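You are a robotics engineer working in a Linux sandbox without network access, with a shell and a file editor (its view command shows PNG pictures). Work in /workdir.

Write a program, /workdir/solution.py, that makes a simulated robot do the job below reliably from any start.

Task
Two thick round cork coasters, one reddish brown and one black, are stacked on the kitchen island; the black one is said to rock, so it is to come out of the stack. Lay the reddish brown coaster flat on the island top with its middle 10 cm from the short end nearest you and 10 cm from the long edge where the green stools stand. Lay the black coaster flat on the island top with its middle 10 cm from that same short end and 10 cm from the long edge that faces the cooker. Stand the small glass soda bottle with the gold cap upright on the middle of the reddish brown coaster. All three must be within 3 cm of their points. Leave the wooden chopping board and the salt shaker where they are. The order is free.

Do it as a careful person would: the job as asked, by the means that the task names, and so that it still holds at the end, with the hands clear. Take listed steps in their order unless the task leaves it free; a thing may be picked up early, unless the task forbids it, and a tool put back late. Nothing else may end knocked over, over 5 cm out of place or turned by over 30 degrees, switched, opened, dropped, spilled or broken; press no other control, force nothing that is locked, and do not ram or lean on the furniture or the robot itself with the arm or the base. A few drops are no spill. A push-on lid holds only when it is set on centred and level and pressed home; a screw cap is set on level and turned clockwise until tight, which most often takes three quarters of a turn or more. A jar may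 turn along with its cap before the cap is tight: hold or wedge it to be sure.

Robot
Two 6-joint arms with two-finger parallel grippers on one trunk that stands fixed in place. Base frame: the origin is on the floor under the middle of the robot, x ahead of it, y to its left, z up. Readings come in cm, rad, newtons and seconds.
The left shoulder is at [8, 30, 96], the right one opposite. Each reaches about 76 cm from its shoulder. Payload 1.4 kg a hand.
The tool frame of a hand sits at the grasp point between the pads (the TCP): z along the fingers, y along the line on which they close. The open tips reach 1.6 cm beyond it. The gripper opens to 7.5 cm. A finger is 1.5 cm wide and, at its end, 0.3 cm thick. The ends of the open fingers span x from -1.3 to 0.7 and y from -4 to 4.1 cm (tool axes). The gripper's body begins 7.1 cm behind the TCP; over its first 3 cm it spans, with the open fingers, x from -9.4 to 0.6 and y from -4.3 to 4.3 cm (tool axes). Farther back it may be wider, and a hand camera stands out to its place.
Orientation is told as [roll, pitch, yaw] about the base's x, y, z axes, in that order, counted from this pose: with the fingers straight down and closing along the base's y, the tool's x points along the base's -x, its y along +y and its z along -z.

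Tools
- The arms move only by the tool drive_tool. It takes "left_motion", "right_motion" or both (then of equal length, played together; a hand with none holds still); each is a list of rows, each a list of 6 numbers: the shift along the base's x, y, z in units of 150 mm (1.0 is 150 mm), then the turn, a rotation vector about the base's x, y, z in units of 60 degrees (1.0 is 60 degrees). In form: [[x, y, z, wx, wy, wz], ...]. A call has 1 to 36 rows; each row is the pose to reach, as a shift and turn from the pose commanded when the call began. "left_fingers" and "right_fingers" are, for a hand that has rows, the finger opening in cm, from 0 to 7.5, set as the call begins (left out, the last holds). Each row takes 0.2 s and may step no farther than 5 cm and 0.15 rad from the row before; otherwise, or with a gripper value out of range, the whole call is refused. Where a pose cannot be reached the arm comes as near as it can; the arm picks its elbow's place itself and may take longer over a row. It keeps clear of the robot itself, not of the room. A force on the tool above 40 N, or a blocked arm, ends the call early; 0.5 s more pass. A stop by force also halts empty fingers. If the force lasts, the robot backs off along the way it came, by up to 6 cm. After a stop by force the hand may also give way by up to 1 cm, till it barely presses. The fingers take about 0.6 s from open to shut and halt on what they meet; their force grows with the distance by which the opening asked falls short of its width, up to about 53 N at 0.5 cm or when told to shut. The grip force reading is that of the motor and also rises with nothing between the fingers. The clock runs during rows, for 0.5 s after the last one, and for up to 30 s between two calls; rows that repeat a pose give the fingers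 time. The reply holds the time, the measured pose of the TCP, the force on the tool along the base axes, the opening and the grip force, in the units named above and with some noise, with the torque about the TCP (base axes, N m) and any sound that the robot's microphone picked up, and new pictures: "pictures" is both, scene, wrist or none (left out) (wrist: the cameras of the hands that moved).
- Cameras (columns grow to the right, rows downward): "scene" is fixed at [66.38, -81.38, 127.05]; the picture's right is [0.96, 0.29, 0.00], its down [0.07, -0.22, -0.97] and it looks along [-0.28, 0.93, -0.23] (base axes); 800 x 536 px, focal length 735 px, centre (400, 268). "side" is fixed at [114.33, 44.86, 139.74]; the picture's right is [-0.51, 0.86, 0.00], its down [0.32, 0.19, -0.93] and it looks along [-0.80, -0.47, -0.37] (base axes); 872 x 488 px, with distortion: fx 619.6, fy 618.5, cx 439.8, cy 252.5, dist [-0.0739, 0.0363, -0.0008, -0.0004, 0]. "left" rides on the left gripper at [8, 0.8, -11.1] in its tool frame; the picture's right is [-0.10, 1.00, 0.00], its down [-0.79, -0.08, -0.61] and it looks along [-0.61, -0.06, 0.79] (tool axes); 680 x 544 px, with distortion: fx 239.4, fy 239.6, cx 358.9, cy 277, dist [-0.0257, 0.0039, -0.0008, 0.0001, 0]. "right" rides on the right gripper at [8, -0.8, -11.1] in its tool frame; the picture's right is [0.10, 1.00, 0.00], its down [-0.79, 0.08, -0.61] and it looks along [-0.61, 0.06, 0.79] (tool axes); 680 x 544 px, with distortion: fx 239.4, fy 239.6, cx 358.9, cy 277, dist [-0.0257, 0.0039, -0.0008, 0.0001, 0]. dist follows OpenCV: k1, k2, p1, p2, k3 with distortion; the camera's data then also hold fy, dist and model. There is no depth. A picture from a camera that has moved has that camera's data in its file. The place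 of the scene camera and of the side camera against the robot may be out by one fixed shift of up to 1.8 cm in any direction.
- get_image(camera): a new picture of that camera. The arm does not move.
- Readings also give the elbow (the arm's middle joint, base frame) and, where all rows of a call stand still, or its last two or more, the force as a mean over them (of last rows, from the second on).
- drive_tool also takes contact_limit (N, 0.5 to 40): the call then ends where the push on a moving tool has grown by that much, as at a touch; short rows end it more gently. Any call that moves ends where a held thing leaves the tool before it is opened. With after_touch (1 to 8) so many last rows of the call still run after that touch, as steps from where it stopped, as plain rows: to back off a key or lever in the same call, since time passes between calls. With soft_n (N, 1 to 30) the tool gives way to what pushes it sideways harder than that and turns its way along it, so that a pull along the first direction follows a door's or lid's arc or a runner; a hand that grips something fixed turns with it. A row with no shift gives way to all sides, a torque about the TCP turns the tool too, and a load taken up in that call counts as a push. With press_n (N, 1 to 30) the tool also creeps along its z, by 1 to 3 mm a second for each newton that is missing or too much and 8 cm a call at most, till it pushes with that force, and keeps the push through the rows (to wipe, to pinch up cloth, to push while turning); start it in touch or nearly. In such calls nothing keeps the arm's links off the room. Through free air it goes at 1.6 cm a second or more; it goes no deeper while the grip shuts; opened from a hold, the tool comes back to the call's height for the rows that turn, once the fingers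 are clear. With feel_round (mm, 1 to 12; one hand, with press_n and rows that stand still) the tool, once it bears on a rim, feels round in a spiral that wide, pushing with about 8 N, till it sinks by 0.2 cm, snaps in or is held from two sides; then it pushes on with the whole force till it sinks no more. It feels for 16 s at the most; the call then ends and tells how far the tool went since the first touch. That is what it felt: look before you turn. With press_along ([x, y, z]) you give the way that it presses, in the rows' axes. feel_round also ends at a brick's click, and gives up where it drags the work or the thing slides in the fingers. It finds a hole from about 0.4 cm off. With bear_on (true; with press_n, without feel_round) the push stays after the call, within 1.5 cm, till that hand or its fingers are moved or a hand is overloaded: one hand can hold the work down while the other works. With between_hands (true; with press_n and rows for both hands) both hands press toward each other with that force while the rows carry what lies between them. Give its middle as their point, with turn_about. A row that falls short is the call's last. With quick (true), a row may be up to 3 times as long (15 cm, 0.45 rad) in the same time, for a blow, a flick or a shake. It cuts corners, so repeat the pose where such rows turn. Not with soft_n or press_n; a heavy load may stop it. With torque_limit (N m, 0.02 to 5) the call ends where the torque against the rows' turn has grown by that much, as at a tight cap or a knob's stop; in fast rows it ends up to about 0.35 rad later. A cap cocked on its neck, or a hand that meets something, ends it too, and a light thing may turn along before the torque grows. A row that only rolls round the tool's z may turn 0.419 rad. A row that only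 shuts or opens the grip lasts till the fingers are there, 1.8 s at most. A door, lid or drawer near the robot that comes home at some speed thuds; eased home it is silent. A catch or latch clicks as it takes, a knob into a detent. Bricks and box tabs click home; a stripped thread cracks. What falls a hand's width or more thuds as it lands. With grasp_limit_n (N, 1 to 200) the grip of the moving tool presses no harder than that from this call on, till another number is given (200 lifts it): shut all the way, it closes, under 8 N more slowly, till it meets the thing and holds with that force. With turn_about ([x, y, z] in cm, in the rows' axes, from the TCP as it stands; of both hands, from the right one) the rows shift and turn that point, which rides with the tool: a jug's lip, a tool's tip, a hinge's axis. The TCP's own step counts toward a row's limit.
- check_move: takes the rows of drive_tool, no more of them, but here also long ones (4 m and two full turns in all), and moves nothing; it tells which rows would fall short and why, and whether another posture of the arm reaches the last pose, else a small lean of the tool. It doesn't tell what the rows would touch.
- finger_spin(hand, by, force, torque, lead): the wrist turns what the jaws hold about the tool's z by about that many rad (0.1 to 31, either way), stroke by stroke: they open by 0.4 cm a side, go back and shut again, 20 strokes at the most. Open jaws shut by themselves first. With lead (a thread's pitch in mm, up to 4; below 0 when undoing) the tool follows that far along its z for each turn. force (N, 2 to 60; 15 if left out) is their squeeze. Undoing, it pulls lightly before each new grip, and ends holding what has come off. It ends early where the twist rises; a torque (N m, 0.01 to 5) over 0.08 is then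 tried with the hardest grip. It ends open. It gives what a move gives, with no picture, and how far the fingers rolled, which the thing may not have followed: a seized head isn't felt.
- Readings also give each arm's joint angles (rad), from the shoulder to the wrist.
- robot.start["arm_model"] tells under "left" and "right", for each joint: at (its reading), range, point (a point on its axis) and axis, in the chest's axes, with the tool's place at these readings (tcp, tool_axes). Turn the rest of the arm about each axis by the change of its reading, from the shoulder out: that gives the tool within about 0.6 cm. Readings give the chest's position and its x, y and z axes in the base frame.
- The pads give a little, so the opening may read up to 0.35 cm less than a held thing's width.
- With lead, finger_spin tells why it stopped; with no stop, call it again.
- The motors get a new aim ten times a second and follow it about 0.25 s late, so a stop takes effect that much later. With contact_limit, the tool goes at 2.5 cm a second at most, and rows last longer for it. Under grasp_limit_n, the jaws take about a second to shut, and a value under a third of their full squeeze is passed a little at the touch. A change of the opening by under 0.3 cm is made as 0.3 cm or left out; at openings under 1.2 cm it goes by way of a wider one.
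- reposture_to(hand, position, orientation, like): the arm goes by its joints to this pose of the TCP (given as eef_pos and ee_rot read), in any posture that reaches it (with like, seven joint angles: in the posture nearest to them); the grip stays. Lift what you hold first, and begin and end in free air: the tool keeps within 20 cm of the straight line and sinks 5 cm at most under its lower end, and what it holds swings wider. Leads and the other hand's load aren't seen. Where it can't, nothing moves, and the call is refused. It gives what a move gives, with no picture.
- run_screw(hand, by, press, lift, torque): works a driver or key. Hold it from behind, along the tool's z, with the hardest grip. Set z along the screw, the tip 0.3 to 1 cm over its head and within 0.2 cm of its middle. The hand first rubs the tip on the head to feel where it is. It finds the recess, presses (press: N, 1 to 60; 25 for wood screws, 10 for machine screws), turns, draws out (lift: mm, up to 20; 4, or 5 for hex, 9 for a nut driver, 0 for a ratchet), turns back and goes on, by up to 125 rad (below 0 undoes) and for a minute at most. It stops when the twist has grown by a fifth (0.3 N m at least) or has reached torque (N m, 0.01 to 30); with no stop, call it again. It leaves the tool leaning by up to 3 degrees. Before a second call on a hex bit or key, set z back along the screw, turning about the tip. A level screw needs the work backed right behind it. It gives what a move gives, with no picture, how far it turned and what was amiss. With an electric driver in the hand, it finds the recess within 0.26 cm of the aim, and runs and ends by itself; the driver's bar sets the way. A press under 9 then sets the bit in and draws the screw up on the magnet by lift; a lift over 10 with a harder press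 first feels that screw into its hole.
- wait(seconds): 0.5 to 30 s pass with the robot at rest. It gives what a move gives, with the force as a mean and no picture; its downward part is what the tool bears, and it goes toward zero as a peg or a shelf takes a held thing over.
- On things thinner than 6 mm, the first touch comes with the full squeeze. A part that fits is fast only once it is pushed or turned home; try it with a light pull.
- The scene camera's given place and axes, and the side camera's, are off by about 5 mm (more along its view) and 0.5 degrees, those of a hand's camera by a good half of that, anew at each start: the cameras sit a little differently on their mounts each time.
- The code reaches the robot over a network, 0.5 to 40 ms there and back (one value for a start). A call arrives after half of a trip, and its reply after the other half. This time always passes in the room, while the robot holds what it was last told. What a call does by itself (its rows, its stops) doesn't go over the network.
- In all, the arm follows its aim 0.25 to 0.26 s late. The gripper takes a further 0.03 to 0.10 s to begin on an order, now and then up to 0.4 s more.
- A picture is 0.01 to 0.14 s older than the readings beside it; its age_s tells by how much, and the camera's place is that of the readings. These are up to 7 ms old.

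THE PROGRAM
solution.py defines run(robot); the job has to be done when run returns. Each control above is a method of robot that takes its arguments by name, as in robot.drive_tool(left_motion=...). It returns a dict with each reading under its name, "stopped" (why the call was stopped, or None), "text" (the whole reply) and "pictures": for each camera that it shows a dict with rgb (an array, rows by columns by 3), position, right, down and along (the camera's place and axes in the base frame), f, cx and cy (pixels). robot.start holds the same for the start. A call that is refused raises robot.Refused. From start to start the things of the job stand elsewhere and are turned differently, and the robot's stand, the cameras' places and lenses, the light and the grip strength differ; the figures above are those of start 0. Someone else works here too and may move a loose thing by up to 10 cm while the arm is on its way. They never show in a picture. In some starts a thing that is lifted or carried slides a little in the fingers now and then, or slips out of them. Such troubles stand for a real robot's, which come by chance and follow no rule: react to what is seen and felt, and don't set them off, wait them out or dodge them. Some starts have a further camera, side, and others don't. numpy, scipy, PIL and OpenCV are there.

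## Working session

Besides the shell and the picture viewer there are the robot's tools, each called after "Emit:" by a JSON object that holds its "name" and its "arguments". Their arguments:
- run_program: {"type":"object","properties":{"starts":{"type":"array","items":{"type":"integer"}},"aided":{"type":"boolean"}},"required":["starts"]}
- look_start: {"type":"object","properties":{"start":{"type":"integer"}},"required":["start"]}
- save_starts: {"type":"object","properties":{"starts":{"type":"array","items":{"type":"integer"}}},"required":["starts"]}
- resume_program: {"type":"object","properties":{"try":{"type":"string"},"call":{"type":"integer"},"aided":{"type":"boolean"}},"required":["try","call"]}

Start 0 reads:
t: 0.0
left_eef_pos: [30.57, 30.16, 88.48]
left_ee_rot: [0.002, 0.0, 0.0]
left_wrist_force: [0.1, -0.4, 0.1]
left_ft_torque: [0.0, 0.01, -0.01]
left_width: 7.51
left_grip_force: 0.0
left_joint angles: [-0.005, 0.138, 0.0, 2.065, 0.937, 1.573, -0.005]
left_elbow: [11.6, 30.02, 122.11]
right_eef_pos: [30.66, -29.84, 88.43]
right_ee_rot: [0.007, -0.005, 0.007]
right_wrist_force: [-0.4, -0.2, 0.5]
right_ft_torque: [0.04, 0.01, 0.0]
right_width: 7.51
right_grip_force: 0.1
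right_joint angles: [0.003, 0.138, 0.0, 2.066, 0.932, 1.564, -0.003]
right_elbow: [11.6, -30.01, 122.11]
chest position: [0.02, 0.01, 96.0]
chest axes: [[1.0, 0.0, 0.0], [0.0, 1.0, 0.0], [0.0, 0.0, 1.0]]
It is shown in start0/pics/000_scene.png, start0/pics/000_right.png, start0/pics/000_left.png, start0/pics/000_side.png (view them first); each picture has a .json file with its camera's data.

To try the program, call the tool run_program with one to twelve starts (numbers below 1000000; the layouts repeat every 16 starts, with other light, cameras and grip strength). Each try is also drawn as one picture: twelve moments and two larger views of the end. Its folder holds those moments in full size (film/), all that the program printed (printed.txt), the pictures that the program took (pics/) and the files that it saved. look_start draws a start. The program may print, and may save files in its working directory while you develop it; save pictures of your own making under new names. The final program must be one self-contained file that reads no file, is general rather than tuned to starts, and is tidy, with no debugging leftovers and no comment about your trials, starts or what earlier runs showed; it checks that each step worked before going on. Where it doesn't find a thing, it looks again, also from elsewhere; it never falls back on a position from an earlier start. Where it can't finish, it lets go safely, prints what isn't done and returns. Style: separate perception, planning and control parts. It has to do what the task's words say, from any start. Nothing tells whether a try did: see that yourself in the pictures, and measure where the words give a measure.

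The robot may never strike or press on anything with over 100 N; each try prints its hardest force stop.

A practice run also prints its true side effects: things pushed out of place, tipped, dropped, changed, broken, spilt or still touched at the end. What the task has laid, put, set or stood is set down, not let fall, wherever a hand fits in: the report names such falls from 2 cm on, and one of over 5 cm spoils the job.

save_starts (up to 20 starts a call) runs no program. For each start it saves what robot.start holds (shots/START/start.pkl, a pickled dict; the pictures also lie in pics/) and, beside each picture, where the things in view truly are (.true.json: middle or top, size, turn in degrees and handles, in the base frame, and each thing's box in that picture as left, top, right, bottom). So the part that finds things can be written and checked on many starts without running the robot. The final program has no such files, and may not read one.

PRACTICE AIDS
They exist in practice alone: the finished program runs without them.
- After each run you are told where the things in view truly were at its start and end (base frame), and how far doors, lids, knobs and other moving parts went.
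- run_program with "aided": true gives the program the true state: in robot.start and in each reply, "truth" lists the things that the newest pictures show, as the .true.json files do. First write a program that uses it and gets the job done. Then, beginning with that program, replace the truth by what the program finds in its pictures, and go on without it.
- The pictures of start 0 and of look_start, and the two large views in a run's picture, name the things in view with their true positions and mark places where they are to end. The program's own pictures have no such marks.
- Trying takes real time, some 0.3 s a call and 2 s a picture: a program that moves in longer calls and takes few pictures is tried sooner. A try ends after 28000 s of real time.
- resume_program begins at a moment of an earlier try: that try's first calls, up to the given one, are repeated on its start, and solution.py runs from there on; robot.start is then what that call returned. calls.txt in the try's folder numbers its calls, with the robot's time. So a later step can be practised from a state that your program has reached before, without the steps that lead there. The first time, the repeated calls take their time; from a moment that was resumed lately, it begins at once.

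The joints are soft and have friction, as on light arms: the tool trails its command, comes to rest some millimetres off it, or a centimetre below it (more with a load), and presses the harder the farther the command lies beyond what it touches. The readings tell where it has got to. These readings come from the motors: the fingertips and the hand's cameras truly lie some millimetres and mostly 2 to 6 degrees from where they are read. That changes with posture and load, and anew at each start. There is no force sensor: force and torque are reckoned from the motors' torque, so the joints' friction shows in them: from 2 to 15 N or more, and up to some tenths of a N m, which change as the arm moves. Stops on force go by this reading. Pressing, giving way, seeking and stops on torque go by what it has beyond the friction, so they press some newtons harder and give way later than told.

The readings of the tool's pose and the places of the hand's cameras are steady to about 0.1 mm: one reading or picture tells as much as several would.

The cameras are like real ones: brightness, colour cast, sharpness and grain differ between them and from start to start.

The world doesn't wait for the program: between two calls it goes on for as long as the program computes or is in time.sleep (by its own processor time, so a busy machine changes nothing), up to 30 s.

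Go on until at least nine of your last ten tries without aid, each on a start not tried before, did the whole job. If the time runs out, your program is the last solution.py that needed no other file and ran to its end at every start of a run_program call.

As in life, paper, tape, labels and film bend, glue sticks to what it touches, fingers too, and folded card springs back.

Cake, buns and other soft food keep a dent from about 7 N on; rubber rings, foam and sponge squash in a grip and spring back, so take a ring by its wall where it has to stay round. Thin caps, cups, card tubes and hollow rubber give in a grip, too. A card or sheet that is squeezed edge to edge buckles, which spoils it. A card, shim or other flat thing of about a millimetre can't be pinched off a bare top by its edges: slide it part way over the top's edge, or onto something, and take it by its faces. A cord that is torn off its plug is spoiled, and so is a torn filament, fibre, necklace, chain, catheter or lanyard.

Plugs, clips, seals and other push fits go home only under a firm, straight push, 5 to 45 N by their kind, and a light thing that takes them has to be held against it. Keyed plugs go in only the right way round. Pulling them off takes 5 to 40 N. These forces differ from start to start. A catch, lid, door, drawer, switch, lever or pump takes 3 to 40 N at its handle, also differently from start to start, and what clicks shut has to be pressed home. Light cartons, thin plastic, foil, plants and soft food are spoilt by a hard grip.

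```bash
cd /workdir; ls -laR . | head -50; cat start0/pics/*.json; nproc; free -g; python3 -c "import cv2, scipy, numpy; print(cv2.__version__, scipy.__version__, numpy.__version__)"; pip list 2>/dev/null
```

```text
.:
total 16
drwxr-xr-x  4 agent agent 4096 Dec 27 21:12 .
drwxr-xr-x 22 root  root  4096 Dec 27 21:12 ..
drwxr-xr-x  2 agent agent 4096 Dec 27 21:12 pics
drwxr-xr-x  3 agent agent 4096 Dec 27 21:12 start0

./pics:
total 8
drwxr-xr-x 2 agent agent 4096 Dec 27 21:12 .
drwxr-xr-x 4 agent agent 4096 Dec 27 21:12 ..

./start0:
total 12
drwxr-xr-x 3 agent agent 4096 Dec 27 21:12 .
drwxr-xr-x 4 agent agent 4096 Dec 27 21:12 ..
drwxr-xr-x 2 agent agent 4096 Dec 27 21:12 pics

./start0/pics:
total 2124
drwxr-xr-x 2 agent agent   4096 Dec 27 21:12 .
drwxr-xr-x 3 agent agent   4096 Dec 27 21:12 ..
-rw-r--r-- 1 agent agent    274 Jan  1  1970 000_left.json
-rw-r--r-- 1 agent agent 475581 Jan  1  1970 000_left.png
-rw-r--r-- 1 agent agent    272 Jan  1  1970 000_right.json
-rw-r--r-- 1 agent agent 490754 Jan  1  1970 000_right.png
-rw-r--r-- 1 agent agent    195 Jan  1  1970 000_scene.json
-rw-r--r-- 1 agent agent 634411 Jan  1  1970 000_scene.png
-rw-r--r-- 1 agent agent    274 Jan  1  1970 000_side.json
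-rw-r--r-- 1 agent agent 543882 Jan  1  1970 000_side.png
{"position": [22.63, 30.98, 99.59], "right": [0.0989, 0.9951, 0.0021], "down": [0.7864, -0.0795, 0.6126], "along": [0.6098, -0.059, -0.7904], "f": 239.4, "cx": 358.9, "cy": 277.0, "fy": 239.6, "dist": [-0.0257, 0.0039, -0.0008, 0.0001, 0], "model": "radial", "age_s": 0.034}{"position": [22.5, -30.81, 99.51], "right": [-0.1043, 0.9945, 0.0056], "down": [0.783, 0.0787, 0.617], "along": [0.6131, 0.0687, -0.7869], "f": 239.4, "cx": 358.9, "cy": 277.0, "fy": 239.6, "dist": [-0.0257, 0.0039, -0.0008, 0.0001, 0], "model": "radial", "age_s": 0.032}{"position": [66.38, -81.38, 127.05], "right": [0.9571, 0.2897, 0.0], "down": [0.066, -0.2181, -0.9737], "along": [-0.2821, 0.9319, -0.2278], "f": 734.8, "cx": 400.0, "cy": 268.0, "age_s": 0.103}{"position": [114.33, 44.86, 139.74], "right": [-0.5103, 0.86, 0.0], "down": [0.3184, 0.1889, -0.9289], "along": [-0.7989, -0.474, -0.3703], "f": 619.6, "cx": 439.8, "cy": 252.5, "fy": 618.5, "dist": [-0.0739, 0.0363, -0.0008, -0.0004, 0], "model": "radial", "age_s": 0.093}2
               total        used        free      shared  buff/cache   available
Mem:               3           0           3           0           0           3
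Swap:              0           0           0
4.12.0 1.16.1 2.3.5
```

View /workdir/start0/pics/000_scene.png

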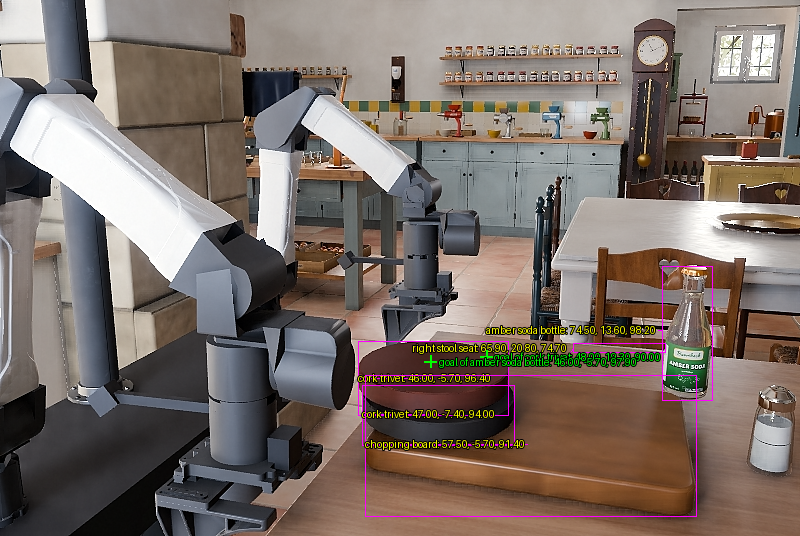

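View /workdir/start0/pics/000_side.png

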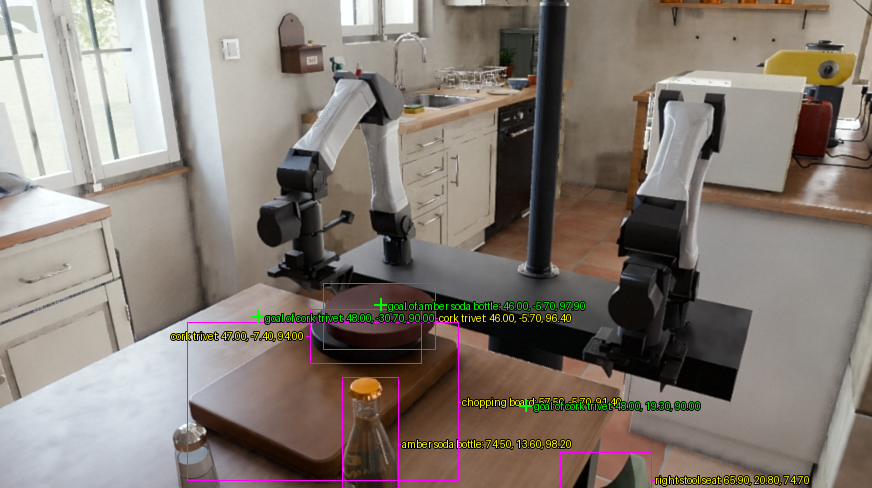

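View /workdir/start0/pics/000_left.png

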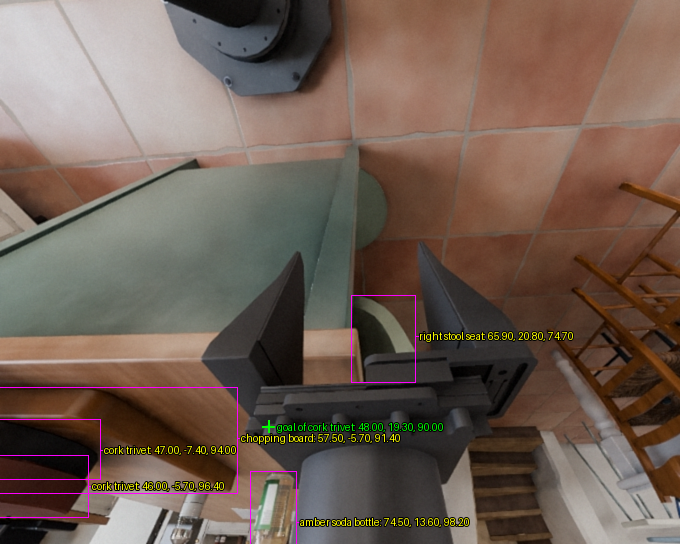

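View /workdir/start0/pics/000_right.png

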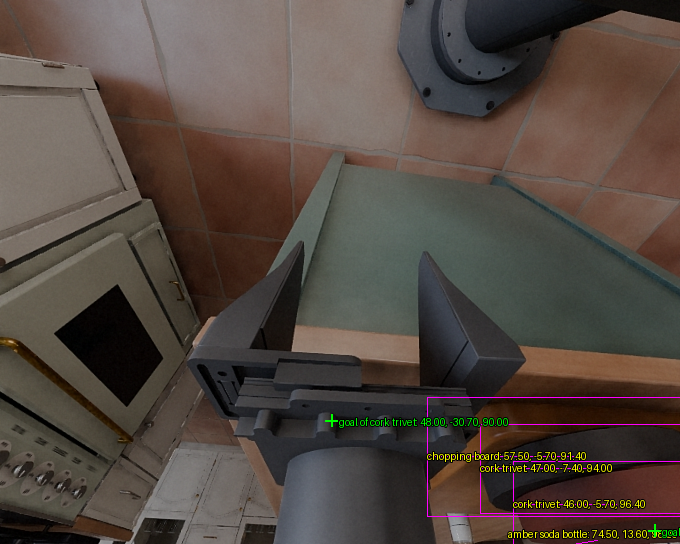

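Emit:
{"name": "save_starts", "arguments": {"starts": [0,1,2,3,4,5,6,7,8,9,10,11,12,13,14,15]}}

```text
shots/0: start.pkl, pics/000_scene.true.json, pics/000_right.true.json, pics/000_left.true.json, pics/000_side.true.json
shots/1: start.pkl, pics/000_scene.true.json, pics/000_right.true.json, pics/000_left.true.json, pics/000_side.true.json
shots/2: start.pkl, pics/000_scene.true.json, pics/000_right.true.json, pics/000_left.true.json, pics/000_side.true.json
shots/3: start.pkl, pics/000_scene.true.json, pics/000_right.true.json, pics/000_left.true.json, pics/000_side.true.json
shots/4: start.pkl, pics/000_scene.true.json, pics/000_right.true.json, pics/000_left.true.json, pics/000_side.true.json
shots/5: start.pkl, pics/000_scene.true.json, pics/000_right.true.json, pics/000_left.true.json, pics/000_side.true.json
shots/6: start.pkl, pics/000_scene.true.json, pics/000_right.true.json, pics/000_left.true.json, pics/000_side.true.json
shots/7: start.pkl, pics/000_scene.true.json, pics/000_right.true.json, pics/000_left.true.json, pics/000_side.true.json
shots/8: start.pkl, pics/000_scene.true.json, pics/000_right.true.json, pics/000_left.true.json, pics/000_side.true.json
shots/9: start.pkl, pics/000_scene.true.json, pics/000_right.true.json, pics/000_left.true.json, pics/000_side.true.json
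shots/10: start.pkl, pics/000_scene.true.json, pics/000_right.true.json, pics/000_left.true.json, pics/000_side.true.json
shots/11: start.pkl, pics/000_scene.true.json, pics/000_right.true.json, pics/000_left.true.json, pics/000_side.true.json
shots/12: start.pkl, pics/000_scene.true.json, pics/000_right.true.json, pics/000_left.true.json, pics/000_side.true.json
shots/13: start.pkl, pics/000_scene.true.json, pics/000_right.true.json, pics/000_left.true.json, pics/000_side.true.json
shots/14: start.pkl, pics/000_scene.true.json, pics/000_right.true.json, pics/000_left.true.json, pics/000_side.true.json
shots/15: start.pkl, pics/000_scene.true.json, pics/000_right.true.json, pics/000_left.true.json, pics/000_side.true.json
```

```bash
cd /workdir; ls shots/0 shots/0/pics; cat shots/0/pics/*.true.json; python3 -c "
import pickle
d=pickle.load(open('shots/0/start.pkl','rb'))
for k,v in d.items():
    if k=='pictures':
        for c,p in v.items(): print(c,{a:(b if a!='rgb' else b.shape) for a,b in p.items()})
    else: print(k,repr(v))
"
```

```text
shots/0:
pics
start.pkl

shots/0/pics:
000_left.json
000_left.png
000_left.true.json
000_right.json
000_right.png
000_right.true.json
000_scene.json
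000_scene.png
000_scene.true.json
000_side.json
000_side.png
000_side.true.json
{"time_s": 0.0, "things": [{"name": "cork trivet", "centre": [46.0, -5.7, 96.4], "size": [17.0, 17.0, 2.4], "yaw": -180.0, "tilt": 0, "foot_top_z": [95.2, 97.6], "box": [-1, 455, 88, 517]}, {"name": "island top", "top": [101.0, -5.5, 90.0], "size": [122.0, 66.0], "yaw": 0.0}, {"name": "cork trivet", "centre": [47.0, -7.4, 94.0], "size": [17.0, 17.0, 2.4], "yaw": -180.0, "tilt": 0, "foot_top_z": [92.8, 95.2], "box": [-1, 419, 100, 479]}, {"name": "amber soda bottle", "centre": [74.5, 13.6, 98.2], "size": [5.4, 5.4, 16.5], "yaw": -2.0, "tilt": 0, "foot_top_z": [90.0, 106.5], "box": [250, 471, 296, 568]}, {"name": "chopping board", "centre": [57.5, -5.7, 91.4], "size": [32.0, 24.0, 2.8], "yaw": 180.0, "tilt": 0, "foot_top_z": [90.0, 92.8], "box": [-1, 387, 237, 493]}, {"name": "right stool seat", "centre": [65.9, 20.8, 74.7], "moves": "slides", "axis": [0.0, 0.0, 1.0], "now": 13.5, "shut_open": [0.0, 14.0], "box": [351, 295, 415, 382]}]}{"time_s": 0.0, "things": [{"name": "cork trivet", "centre": [46.0, -5.7, 96.4], "size": [17.0, 17.0, 2.4], "yaw": -180.0, "tilt": 0, "foot_top_z": [95.2, 97.6], "box": [513, 461, 719, 547]}, {"name": "island top", "top": [101.0, -5.5, 90.0], "size": [122.0, 66.0], "yaw": 0.0}, {"name": "cork trivet", "centre": [47.0, -7.4, 94.0], "size": [17.0, 17.0, 2.4], "yaw": -180.0, "tilt": 0, "foot_top_z": [92.8, 95.2], "box": [480, 424, 714, 513]}, {"name": "amber soda bottle", "centre": [74.5, 13.6, 98.2], "size": [5.4, 5.4, 16.5], "yaw": -2.0, "tilt": 0, "foot_top_z": [90.0, 106.5], "box": [572, 544, 622, 566]}, {"name": "chopping board", "centre": [57.5, -5.7, 91.4], "size": [32.0, 24.0, 2.8], "yaw": 180.0, "tilt": 0, "foot_top_z": [90.0, 92.8], "box": [427, 397, 719,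 516]}, {"name": "right stool seat", "centre": [65.9, 20.8, 74.7], "moves": "slides", "axis": [0.0, 0.0, 1.0], "now": 13.5, "shut_open": [0.0, 14.0]}]}{"time_s": 0.0, "things": [{"name": "cork trivet", "centre": [46.0, -5.7, 96.4], "size": [17.0, 17.0, 2.4], "yaw": -180.0, "tilt": 0, "foot_top_z": [95.2, 97.6], "box": [358, 341, 508, 415]}, {"name": "island top", "top": [101.0, -5.5, 90.0], "size": [122.0, 66.0], "yaw": 0.0}, {"name": "cork trivet", "centre": [47.0, -7.4, 94.0], "size": [17.0, 17.0, 2.4], "yaw": -180.0, "tilt": 0, "foot_top_z": [92.8, 95.2], "box": [362, 385, 514, 445]}, {"name": "amber soda bottle", "centre": [74.5, 13.6, 98.2], "size": [5.4, 5.4, 16.5], "yaw": -2.0, "tilt": 0, "foot_top_z": [90.0, 106.5], "box": [662, 266, 712, 400]}, {"name": "chopping board", "centre": [57.5, -5.7, 91.4], "size": [32.0, 24.0, 2.8], "yaw": 180.0, "tilt": 0, "foot_top_z": [90.0, 92.8], "box": [365, 375, 696, 516]}, {"name": "right stool seat", "centre": [65.9, 20.8, 74.7], "moves": "slides", "axis": [0.0, 0.0, 1.0], "now": 13.5, "shut_open": [0.0, 14.0], "box": [573, 343, 665, 352]}]}{"time_s": 0.0, "things": [{"name": "cork trivet", "centre": [46.0, -5.7, 96.4], "size": [17.0, 17.0, 2.4], "yaw": -180.0, "tilt": 0, "foot_top_z": [95.2, 97.6], "box": [323, 283, 435, 349]}, {"name": "island top", "top": [101.0, -5.5, 90.0], "size": [122.0, 66.0], "yaw": 0.0}, {"name": "cork trivet", "centre": [47.0, -7.4, 94.0], "size": [17.0, 17.0, 2.4], "yaw": -180.0, "tilt": 0, "foot_top_z": [92.8, 95.2], "box": [310, 309, 421, 363]}, {"name": "amber soda bottle", "centre": [74.5, 13.6, 98.2], "size": [5.4, 5.4, 16.5], "yaw": -2.0, "tilt": 0, "foot_top_z": [90.0, 106.5], "box": [342, 377, 398, 510]}, {"name": "chopping board", "centre": [57.5, -5.7, 91.4], "size": [32.0, 24.0, 2.8], "yaw":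 180.0, "tilt": 0, "foot_top_z": [90.0, 92.8], "box": [187, 322, 458, 480]}, {"name": "right stool seat", "centre": [65.9, 20.8, 74.7], "moves": "slides", "axis": [0.0, 0.0, 1.0], "now": 13.5, "shut_open": [0.0, 14.0], "box": [560, 452, 651, 510]}]}stopped None
text 't: 0.0\nleft_eef_pos: [30.57, 30.16, 88.48]\nleft_ee_rot: [0.002, 0.0, 0.0]\nleft_wrist_force: [0.1, -0.4, 0.1]\nleft_ft_torque: [0.0, 0.01, -0.01]\nleft_width: 7.51\nleft_grip_force: 0.0\nleft_joint angles: [-0.005, 0.138, 0.0, 2.065, 0.937, 1.573, -0.005]\nleft_elbow: [11.6, 30.02, 122.11]\nright_eef_pos: [30.66, -29.84, 88.43]\nright_ee_rot: [0.007, -0.005, 0.007]\nright_wrist_force: [-0.4, -0.2, 0.5]\nright_ft_torque: [0.04, 0.01, 0.0]\nright_width: 7.51\nright_grip_force: 0.1\nright_joint angles: [0.003, 0.138, 0.0, 2.066, 0.932, 1.564, -0.003]\nright_elbow: [11.6, -30.01, 122.11]\nchest position: [0.02, 0.01, 96.0]\nchest axes: [[1.0, 0.0, 0.0], [0.0, 1.0, 0.0], [0.0, 0.0, 1.0]]'
t 0.0
left_eef_pos [30.57, 30.16, 88.48]
left_ee_rot [0.002, 0.0, 0.0]
left_wrist_force [0.1, -0.4, 0.1]
left_ft_torque [0.0, 0.01, -0.01]
left_width 7.51
left_grip_force 0.0
left_joint angles [-0.005, 0.138, 0.0, 2.065, 0.937, 1.573, -0.005]
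left_elbow [11.6, 30.02, 122.11]
right_eef_pos [30.66, -29.84, 88.43]
right_ee_rot [0.007, -0.005, 0.007]
right_wrist_force [-0.4, -0.2, 0.5]
right_ft_torque [0.04, 0.01, 0.0]
right_width 7.51
right_grip_force 0.1
right_joint angles [0.003, 0.138, 0.0, 2.066, 0.932, 1.564, -0.003]
right_elbow [11.6, -30.01, 122.11]
chest position [0.02, 0.01, 96.0]
chest axes [[1.0, 0.0, 0.0], [0.0, 1.0, 0.0], [0.0, 0.0, 1.0]]
scene {'position': array([ 66.38, -81.38, 127.05]), 'right': array([0.9571, 0.2897, 0.    ]), 'down': array([ 0.066 , -0.2181, -0.9737]), 'along': array([-0.2821,  0.9319, -0.2278]), 'f': 734.8, 'cx': 400.0, 'cy': 268.0, 'age_s': 0.103, 'rgb': (536, 800, 3)}
right {'position': array([ 22.5 , -30.81,  99.51]), 'right': array([-0.1043,  0.9945,  0.0056]), 'down': array([0.783 , 0.0787, 0.617 ]), 'along': array([ 0.6131,  0.0687, -0.7869]), 'f': 239.4, 'cx': 358.9, 'cy': 277.0, 'fy': 239.6, 'dist': array([-0.0257,  0.0039, -0.0008,  0.0001,  0.    ]), 'model': 'radial', 'age_s': 0.032, 'rgb': (544, 680, 3)}
left {'position': array([22.63, 30.98, 99.59]), 'right': array([0.0989, 0.9951, 0.0021]), 'down': array([ 0.7864, -0.0795,  0.6126]), 'along': array([ 0.6098, -0.059 , -0.7904]), 'f': 239.4, 'cx': 358.9, 'cy': 277.0, 'fy': 239.6, 'dist': array([-0.0257,  0.0039, -0.0008,  0.0001,  0.    ]), 'model': 'radial', 'age_s': 0.034, 'rgb': (544, 680, 3)}
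side {'position': array([114.33,  44.86, 139.74]), 'right': array([-0.5103,  0.86  ,  0.    ]), 'down': array([ 0.3184,  0.1889, -0.9289]), 'along': array([-0.7989, -0.474 , -0.3703]), 'f': 619.6, 'cx': 439.8, 'cy': 252.5, 'fy': 618.5, 'dist': array([-0.0739,  0.0363, -0.0008, -0.0004,  0.    ]), 'model': 'radial', 'age_s': 0.093, 'rgb': (488, 872, 3)}
arm_model {'left': {'at': [-0.00471, 0.13806, 0.0, 2.0649, 0.93794, 1.57272, -0.00524], 'range': [[-2.58309, 3.01942], [-1.53589, 2.05949], [0.0, 0.0], [0.03491, 3.05433], [-1.53589, 1.53589], [0.03491, 3.10669], [-2.05949, 2.05949]], 'point': [[6.0, 30.0, -4.09], [8.0, 30.01, 0.0], [8.0, 30.01, 0.0], [11.63, 30.02, 26.15], [34.94, 30.13, 16.51], [38.9, 30.16, 9.12], [34.95, 30.14, 5.58]], 'axis': [[0.0, 0.0, -1.0], [-0.0047, 1.0, 0.0], [0.0, 0.0, 0.0], [-0.0047, 1.0, 0.0], [-0.0047, 1.0, 0.0], [1.0, 0.0047, 0.0008], [-0.0008, -0.0019, 1.0]], 'slides': [False, False, False, False, False, False, False], 'tcp': [30.56, 30.17, -7.52], 'tool_axes': [[-1.0, 0.0004, -0.0008], [0.0004, 1.0, 0.0019], [0.0008, 0.0019, -1.0]]}, 'right': {'at': [0.00401, 0.13788, 0.0, 2.06577, 0.93253, 1.56451, -0.00367], 'range': [[-2.58309, 3.01942], [-1.53589, 2.05949], [0.0, 0.0], [0.03491, 3.05433], [-1.53589, 1.53589], [0.03491, 3.10669], [-2.05949, 2.05949]], 'point': [[6.0, -30.0, -4.09], [8.0, -29.99, 0.0], [8.0, -29.99, 0.0], [11.63, -29.97, 26.15], [34.93, -29.88, 16.5], [38.92, -29.86, 9.12], [34.99, -29.86, 5.57]], 'axis': [[0.0, 0.0, 1.0], [-0.0041, 1.0, 0.0], [0.0, 0.0, 0.0], [-0.0041, 1.0, 0.0], [-0.0041, 1.0, 0.0], [-1.0, -0.0041, -0.0055], [0.0055, 0.0063, -1.0]], 'slides': [False, False, False, False, False, False, False], 'tcp': [30.66, -29.81, -7.55], 'tool_axes': [[-1.0, -0.0078, -0.0055], [-0.0079, 1.0, 0.0063], [0.0055, 0.0063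, -1.0]]}}
```

```bash
cd /workdir; python3 -c "
import pickle,json,os
for s in range(16):
    d=pickle.load(open(f'shots/{s}/start.pkl','rb'))
    print('---',s,list(d['pictures']), d['left_eef_pos'], d['right_eef_pos'], d['chest position'])
    for c in ('scene','side'):
        if c in d['pictures']:
            p=d['pictures'][c]; print('  ',c,p['position'],p['along'],p['f'],p['rgb'].shape,p.get('dist'))
    p=d['pictures']['left']; print('   left',p['f'],p['rgb'].shape,p.get('dist'),p.get('model'))
    seen={}
    for c in d['pictures']:
        for t in json.load(open(f'shots/{s}/pics/000_{c}.true.json'))['things']:
            t.pop('box',None)
            seen[json.dumps(t)]=t
    for t in seen.values():
        print('     ',t['name'],t.get('centre',t.get('top')),t.get('size'),t.get('yaw'))
"
```

```text
--- 0 ['scene', 'right', 'left', 'side'] [30.57, 30.16, 88.48] [30.66, -29.84, 88.43] [0.02, 0.01, 96.0]
   scene [ 66.38 -81.38 127.05] [-0.2821  0.9319 -0.2278] 734.8 (536, 800, 3) None
   side [114.33  44.86 139.74] [-0.7989 -0.474  -0.3703] 619.6 (488, 872, 3) [-0.0739  0.0363 -0.0008 -0.0004  0.    ]
   left 239.4 (544, 680, 3) [-0.0257  0.0039 -0.0008  0.0001  0.    ] radial
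      cork trivet [46.0, -5.7, 96.4] [17.0, 17.0, 2.4] -180.0
      island top [101.0, -5.5, 90.0] [122.0, 66.0] 0.0
      cork trivet [47.0, -7.4, 94.0] [17.0, 17.0, 2.4] -180.0
      amber soda bottle [74.5, 13.6, 98.2] [5.4, 5.4, 16.5] -2.0
      chopping board [57.5, -5.7, 91.4] [32.0, 24.0, 2.8] 180.0
      right stool seat [65.9, 20.8, 74.7] None None
--- 1 ['scene', 'right', 'left', 'side'] [30.64, 30.04, 88.46] [30.69, -30.26, 88.47] [0.01, -0.02, 96.0]
   scene [123.5  -35.8  142.63] [-0.7885  0.4977 -0.3614] 736.3 (536, 800, 3) None
   side [ 45.16 -80.08 139.9 ] [-0.0292  0.9244 -0.3802] 619.6 (488, 872, 3) [-0.0739  0.0363 -0.0008 -0.0004  0.    ]
   left 239.4 (544, 680, 3) [-0.0257  0.0039 -0.0008  0.0001  0.    ] radial
      cork trivet [57.6, -0.7, 96.4] [17.0, 17.0, 2.4] -180.0
      island top [101.0, -0.5, 90.0] [122.0, 66.0] 0.0
      cork trivet [58.6, -2.4, 94.0] [17.0, 17.0, 2.4] -180.0
      amber soda bottle [78.1, 28.8, 98.2] [5.4, 5.4, 16.5] -12.0
      right stool seat [65.9, 25.8, 74.7] None None
--- 2 ['scene', 'right', 'left', 'side'] [30.76, 30.03, 88.53] [30.66, -30.24, 88.45] [0.0, 0.01, 96.0]
   scene [121.4   13.88 136.7 ] [-0.9269 -0.1908 -0.3231] 736.3 (536, 800, 3) None
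   side [109.06 -44.61 136.68] [-0.7665  0.5496 -0.3323] 619.6 (488, 872, 3) [-0.0739  0.0363 -0.0008 -0.0004  0.    ]
   left 239.4 (544, 680, 3) [-0.0257  0.0039 -0.0008  0.0001  0.    ] radial
      cork trivet [45.2, -5.7, 96.4] [17.0, 17.0, 2.4] -180.0
      island top [101.0, -5.5, 90.0] [122.0, 66.0] 0.0
      cork trivet [46.2, -7.4, 94.0] [17.0, 17.0, 2.4] -180.0
      amber soda bottle [65.4, 19.7, 98.2] [5.4, 5.4, 16.5] 19.0
      chopping board [56.7, -5.7, 91.4] [32.0, 24.0, 2.8] 180.0
      right stool seat [65.9, 20.8, 74.7] None None
--- 3 ['scene', 'right', 'left', 'side'] [30.68, 30.03, 88.47] [30.54, -30.24, 88.44] [0.0, -0.01, 96.0]
   scene [122.47  34.57 126.83] [-0.901  -0.3941 -0.1812] 736.3 (536, 800, 3) None
   side [125.2  -28.39 127.34] [-0.9274  0.3241 -0.1869] 619.6 (488, 872, 3) [-0.0739  0.0363 -0.0008 -0.0004  0.    ]
   left 239.4 (544, 680, 3) [-0.0257  0.0039 -0.0008  0.0001  0.    ] radial
      cork trivet [51.4, -5.7, 96.4] [17.0, 17.0, 2.4] -180.0
      island top [106.0, -5.5, 90.0] [122.0, 66.0] 0.0
      cork trivet [52.4, -7.4, 94.0] [17.0, 17.0, 2.4] -180.0
      amber soda bottle [66.3, 16.9, 98.2] [5.4, 5.4, 16.5] 168.0
      chopping board [62.9, -5.7, 91.4] [32.0, 24.0, 2.8] 180.0
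      right stool seat [70.9, 20.8, 74.7] None None
--- 4 ['scene', 'right', 'left', 'side'] [30.6, 30.02, 88.5] [30.27, -30.22, 88.44] [-0.01, 0.01, 96.0]
   scene [ 29.65 -58.27 169.35] [ 0.1586  0.6634 -0.7313] 725.2 (536, 800, 3) None
   side [ 96.47 -66.25 141.78] [-0.4525  0.8038 -0.3862] 619.6 (488, 872, 3) [-0.0739  0.0363 -0.0008 -0.0004  0.    ]
   left 239.4 (544, 680, 3) [-0.0257  0.0039 -0.0008  0.0001  0.    ] radial
      cork trivet [63.8, -0.7, 96.4] [17.0, 17.0, 2.4] -180.0
      island top [101.0, -0.5, 90.0] [122.0, 66.0] 0.0
      cork trivet [64.8, -2.4, 94.0] [17.0, 17.0, 2.4] 180.0
      amber soda bottle [77.1, 29.9, 98.2] [5.4, 5.4, 16.5] -33.0
      right stool seat [65.9, 25.8, 74.7] None None
--- 5 ['scene', 'right', 'left', 'side'] [30.88, 30.02, 88.53] [30.67, -30.21, 88.46] [-0.01, 0.0, 95.99]
   scene [126.03 -35.14 124.89] [-0.8809  0.4462 -0.1576] 736.3 (536, 800, 3) None
   side [ 78.3  -76.86 133.7 ] [-0.4076  0.8594 -0.3088] 619.6 (488, 872, 3) [-0.0739  0.0363 -0.0008 -0.0004  0.    ]
   left 239.4 (544, 680, 3) [-0.0257  0.0039 -0.0008  0.0001  0.    ] radial
      cork trivet [58.6, -5.7, 96.4] [17.0, 17.0, 2.4] -180.0
      cork trivet [59.6, -7.4, 94.0] [17.0, 17.0, 2.4] -180.0
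      amber soda bottle [74.2, 22.4, 98.2] [5.4, 5.4, 16.5] 84.0
      right stool seat [65.9, 20.8, 74.7] None None
--- 6 ['scene', 'right', 'left', 'side'] [30.66, 30.02, 88.49] [30.66, -30.18, 88.44] [0.01, 0.01, 95.99]
   scene [ 74.23 -68.62 153.32] [-0.2837  0.7807 -0.5569] 681.4 (536, 800, 3) None
   side [127.81  12.45 140.57] [-0.9256 -0.0844 -0.3691] 619.6 (488, 872, 3) [-0.0739  0.0363 -0.0008 -0.0004  0.    ]
   left 239.4 (544, 680, 3) [-0.0257  0.0039 -0.0008  0.0001  0.    ] radial
      cork trivet [49.5, 2.4, 96.4] [17.0, 17.0, 2.4] -180.0
      island top [101.0, -0.5, 90.0] [122.0, 66.0] 0.0
      cork trivet [50.5, 0.7, 94.0] [17.0, 17.0, 2.4] -180.0
      amber soda bottle [72.9, 25.5, 98.2] [5.4, 5.4, 16.5] 47.0
      right stool seat [65.9, 25.8, 74.7] None None
      chopping board [61.0, 2.4, 91.4] [32.0, 24.0, 2.8] 180.0
--- 7 ['scene', 'right', 'left', 'side'] [30.54, 30.01, 88.5] [30.69, -30.21, 88.44] [-0.01, 0.02, 95.98]
   scene [ 39.24 -12.69 194.6 ] [-0.0094  0.1957 -0.9806] 605.3 (536, 800, 3) None
   side [ 59.19 115.01 156.42] [-0.0821 -0.9032 -0.4213] 619.6 (488, 872, 3) [-0.0739  0.0363 -0.0008 -0.0004  0.    ]
   left 239.4 (544, 680, 3) [-0.0257  0.0039 -0.0008  0.0001  0.    ] radial
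      cork trivet [45.7, 4.3, 96.4] [17.0, 17.0, 2.4] -180.0
      island top [101.0, 4.5, 90.0] [122.0, 66.0] 0.0
      cork trivet [46.7, 2.6, 94.0] [17.0, 17.0, 2.4] 180.0
      amber soda bottle [69.2, 33.8, 98.2] [5.4, 5.4, 16.5] -118.0
      chopping board [57.2, 4.3, 91.4] [32.0, 24.0, 2.8] 180.0
      right stool seat [65.9, 30.8, 74.7] None None
--- 8 ['scene', 'right', 'left', 'side'] [30.39, 30.15, 103.32] [23.74, -46.25, 103.46] [0.01, 0.0, 95.99]
   scene [  9.5  -55.67 181.51] [ 0.2214  0.5047 -0.8344] 520.6 (536, 800, 3) None
   side [133.65  -4.35 149.84] [-0.8922  0.0682 -0.4465] 619.6 (488, 872, 3) [-0.0739  0.0363 -0.0008 -0.0004  0.    ]
   left 239.4 (544, 680, 3) [-0.0257  0.0039 -0.0008  0.0001  0.    ] radial
      cork trivet [58.3, -0.7, 96.4] [17.0, 17.0, 2.4] -180.0
      island top [96.0, -0.5, 90.0] [122.0, 66.0] 0.0
      cork trivet [59.3, -2.4, 94.0] [17.0, 17.0, 2.4] 180.0
      amber soda bottle [76.9, 27.2, 98.2] [5.4, 5.4, 16.5] 172.0
      right stool seat [60.9, 25.8, 74.7] None None
--- 9 ['scene', 'right', 'left', 'side'] [30.45, 30.0, 88.55] [30.54, -29.89, 88.45] [0.0, -0.0, 96.0]
   scene [ 45.44 -57.81 173.03] [-0.005   0.6996 -0.7145] 736.3 (536, 800, 3) None
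   side [ 58.39  82.04 145.36] [-0.0076 -0.8817 -0.4718] 582.4 (488, 872, 3) [-0.0739  0.0363 -0.0008 -0.0004  0.    ]
   left 239.4 (544, 680, 3) [-0.0257  0.0039 -0.0008  0.0001  0.    ] radial
      cork trivet [53.1, 9.3, 96.4] [17.0, 17.0, 2.4] -180.0
      island top [101.0, 9.5, 90.0] [122.0, 66.0] 0.0
      cork trivet [54.1, 7.6, 94.0] [17.0, 17.0, 2.4] 180.0
      amber soda bottle [76.6, 31.0, 98.2] [5.4, 5.4, 16.5] 60.0
      right stool seat [65.9, 35.8, 74.7] None None
      chopping board [64.6, 9.3, 91.4] [32.0, 24.0, 2.8] 180.0
--- 10 ['scene', 'right', 'left', 'side'] [30.62, 30.06, 103.3] [23.66, -46.2, 103.43] [-0.03, -0.01, 96.01]
   scene [ 30.85 -21.07 198.4 ] [ 0.039   0.2195 -0.9748] 646.0 (536, 800, 3) None
   side [ 81.77 103.23 145.19] [-0.3891 -0.858  -0.3353] 619.6 (488, 872, 3) [-0.0739  0.0363 -0.0008 -0.0004  0.    ]
   left 239.4 (544, 680, 3) [-0.0257  0.0039 -0.0008  0.0001  0.    ] radial
      cork trivet [55.8, -0.7, 96.4] [17.0, 17.0, 2.4] -180.0
      island top [96.0, -0.5, 90.0] [122.0, 66.0] 0.0
      cork trivet [56.8, -2.4, 94.0] [17.0, 17.0, 2.4] -180.0
      amber soda bottle [65.1, 23.2, 98.2] [5.4, 5.4, 16.5] -137.0
      right stool seat [60.9, 25.8, 74.7] None None
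--- 11 ['scene', 'right', 'left', 'side'] [30.64, 30.26, 88.51] [30.62, -29.96, 88.46] [-0.01, 0.0, 96.0]
   scene [ -1.15   0.31 218.46] [ 0.3729 -0.0038 -0.9278] 736.3 (536, 800, 3) None
   side [ 49.29  77.72 137.65] [-0.01   -0.9255 -0.3786] 569.3 (488, 872, 3) [-0.0739  0.0363 -0.0008 -0.0004  0.    ]
   left 239.4 (544, 680, 3) [-0.0257  0.0039 -0.0008  0.0001  0.    ] radial
      cork trivet [44.9, -0.7, 96.4] [17.0, 17.0, 2.4] -180.0
      island top [101.0, -0.5, 90.0] [122.0, 66.0] 0.0
      cork trivet [45.9, -2.4, 94.0] [17.0, 17.0, 2.4] -180.0
      amber soda bottle [65.3, 26.0, 98.2] [5.4, 5.4, 16.5] -147.0
      right stool seat [65.9, 25.8, 74.7] None None
      chopping board [56.4, -0.7, 91.4] [32.0, 24.0, 2.8] -180.0
--- 12 ['scene', 'right', 'left', 'side'] [30.45, 30.02, 88.66] [30.66, -29.89, 88.46] [-0.02, -0.0, 96.0]
   scene [127.94 -11.55 134.77] [-0.9214  0.2382 -0.3071] 736.3 (536, 800, 3) None
   side [ 94.57 -64.38 134.8 ] [-0.4768  0.8273 -0.2972] 619.6 (488, 872, 3) [-0.0739  0.0363 -0.0008 -0.0004  0.    ]
   left 239.4 (544, 680, 3) [-0.0257  0.0039 -0.0008  0.0001  0.    ] radial
      cork trivet [62.0, 4.3, 96.4] [17.0, 17.0, 2.4] -180.0
      island top [101.0, 4.5, 90.0] [122.0, 66.0] 0.0
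      cork trivet [63.0, 2.6, 94.0] [17.0, 17.0, 2.4] -180.0
      amber soda bottle [68.1, 31.2, 98.2] [5.4, 5.4, 16.5] -160.0
      right stool seat [65.9, 30.8, 74.7] None None
--- 13 ['scene', 'right', 'left', 'side'] [29.34, 37.79, 88.57] [39.88, -29.87, 88.49] [0.01, -0.0, 95.99]
   scene [ 58.19 -73.35 156.29] [-0.1058  0.7969 -0.5948] 711.3 (536, 800, 3) None
   side [ 109.78 -146.42  141.58] [-0.3694  0.9062 -0.2056] 619.6 (488, 872, 3) [-0.0739  0.0363 -0.0008 -0.0004  0.    ]
   left 239.4 (544, 680, 3) [-0.0257  0.0039 -0.0008  0.0001  0.    ] radial
      cork trivet [62.3, -2.3, 96.4] [17.0, 17.0, 2.4] -135.0
      island top [93.0, 28.6, 90.0] [122.0, 66.0] 45.0
      cork trivet [64.3, -2.8, 94.0] [17.0, 17.0, 2.4] -135.0
      amber soda bottle [52.2, 31.7, 98.2] [5.4, 5.4, 16.5] -47.0
      right stool seat [49.5, 22.4, 74.7] None None
      right stool lever [40.1, 17.1, 66.0] None None
--- 14 ['scene', 'right', 'left', 'side'] [30.59, 29.99, 88.48] [30.68, -29.82, 88.43] [-0.0, 0.01, 96.0]
   scene [ 63.05 -15.94 194.25] [-0.0768  0.2454 -0.9664] 656.2 (536, 800, 3) None
   side [ 34.29  80.9  133.64] [ 0.2945 -0.9098 -0.2926] 619.6 (488, 872, 3) [-0.0739  0.0363 -0.0008 -0.0004  0.    ]
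   left 239.4 (544, 680, 3) [-0.0257  0.0039 -0.0008  0.0001  0.    ] radial
      cork trivet [56.8, -0.7, 96.4] [17.0, 17.0, 2.4] -180.0
      island top [101.0, -0.5, 90.0] [122.0, 66.0] 0.0
      cork trivet [57.8, -2.4, 94.0] [17.0, 17.0, 2.4] -180.0
      amber soda bottle [79.7, 25.7, 98.2] [5.4, 5.4, 16.5] -109.0
      right stool seat [65.9, 25.8, 74.7] None None
--- 15 ['scene', 'right', 'left', 'side'] [30.69, 30.2, 88.48] [30.54, -29.89, 88.44] [-0.01, -0.01, 96.01]
   scene [ 79.67 -60.59 165.02] [-0.2329  0.7037 -0.6713] 736.3 (536, 800, 3) None
   side [165.09  30.57 148.67] [-0.9204 -0.2051 -0.3329] 619.6 (488, 872, 3) [-0.0739  0.0363 -0.0008 -0.0004  0.    ]
   left 239.4 (544, 680, 3) [-0.0257  0.0039 -0.0008  0.0001  0.    ] radial
      cork trivet [60.5, -0.7, 96.4] [17.0, 17.0, 2.4] -180.0
      island top [101.0, -0.5, 90.0] [122.0, 66.0] 0.0
      cork trivet [61.5, -2.4, 94.0] [17.0, 17.0, 2.4] 180.0
      amber soda bottle [79.5, 30.3, 98.2] [5.4, 5.4, 16.5] -6.0
      right stool seat [65.9, 25.8, 74.7] None None
```

```bash
cd /workdir; mkdir -p dev; python3 -c "
import cv2,numpy as np
for k in range(2):
    ims=[cv2.resize(cv2.imread(f'shots/{s}/pics/000_scene.png'),(600,402),interpolation=cv2.INTER_AREA) for s in range(k*8,k*8+8)]
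    for i,im in enumerate(ims): cv2.putText(im,str(k*8+i),(5,25),0,0.9,(0,255,255),2)
    ims.append(np.zeros_like(ims[0]))
    cv2.imwrite(f'dev/scenes{k}.jpg',np.vstack([np.hstack(ims[r*3:r*3+3]) for r in range(3)]))
"
```

```text
(no output)
```

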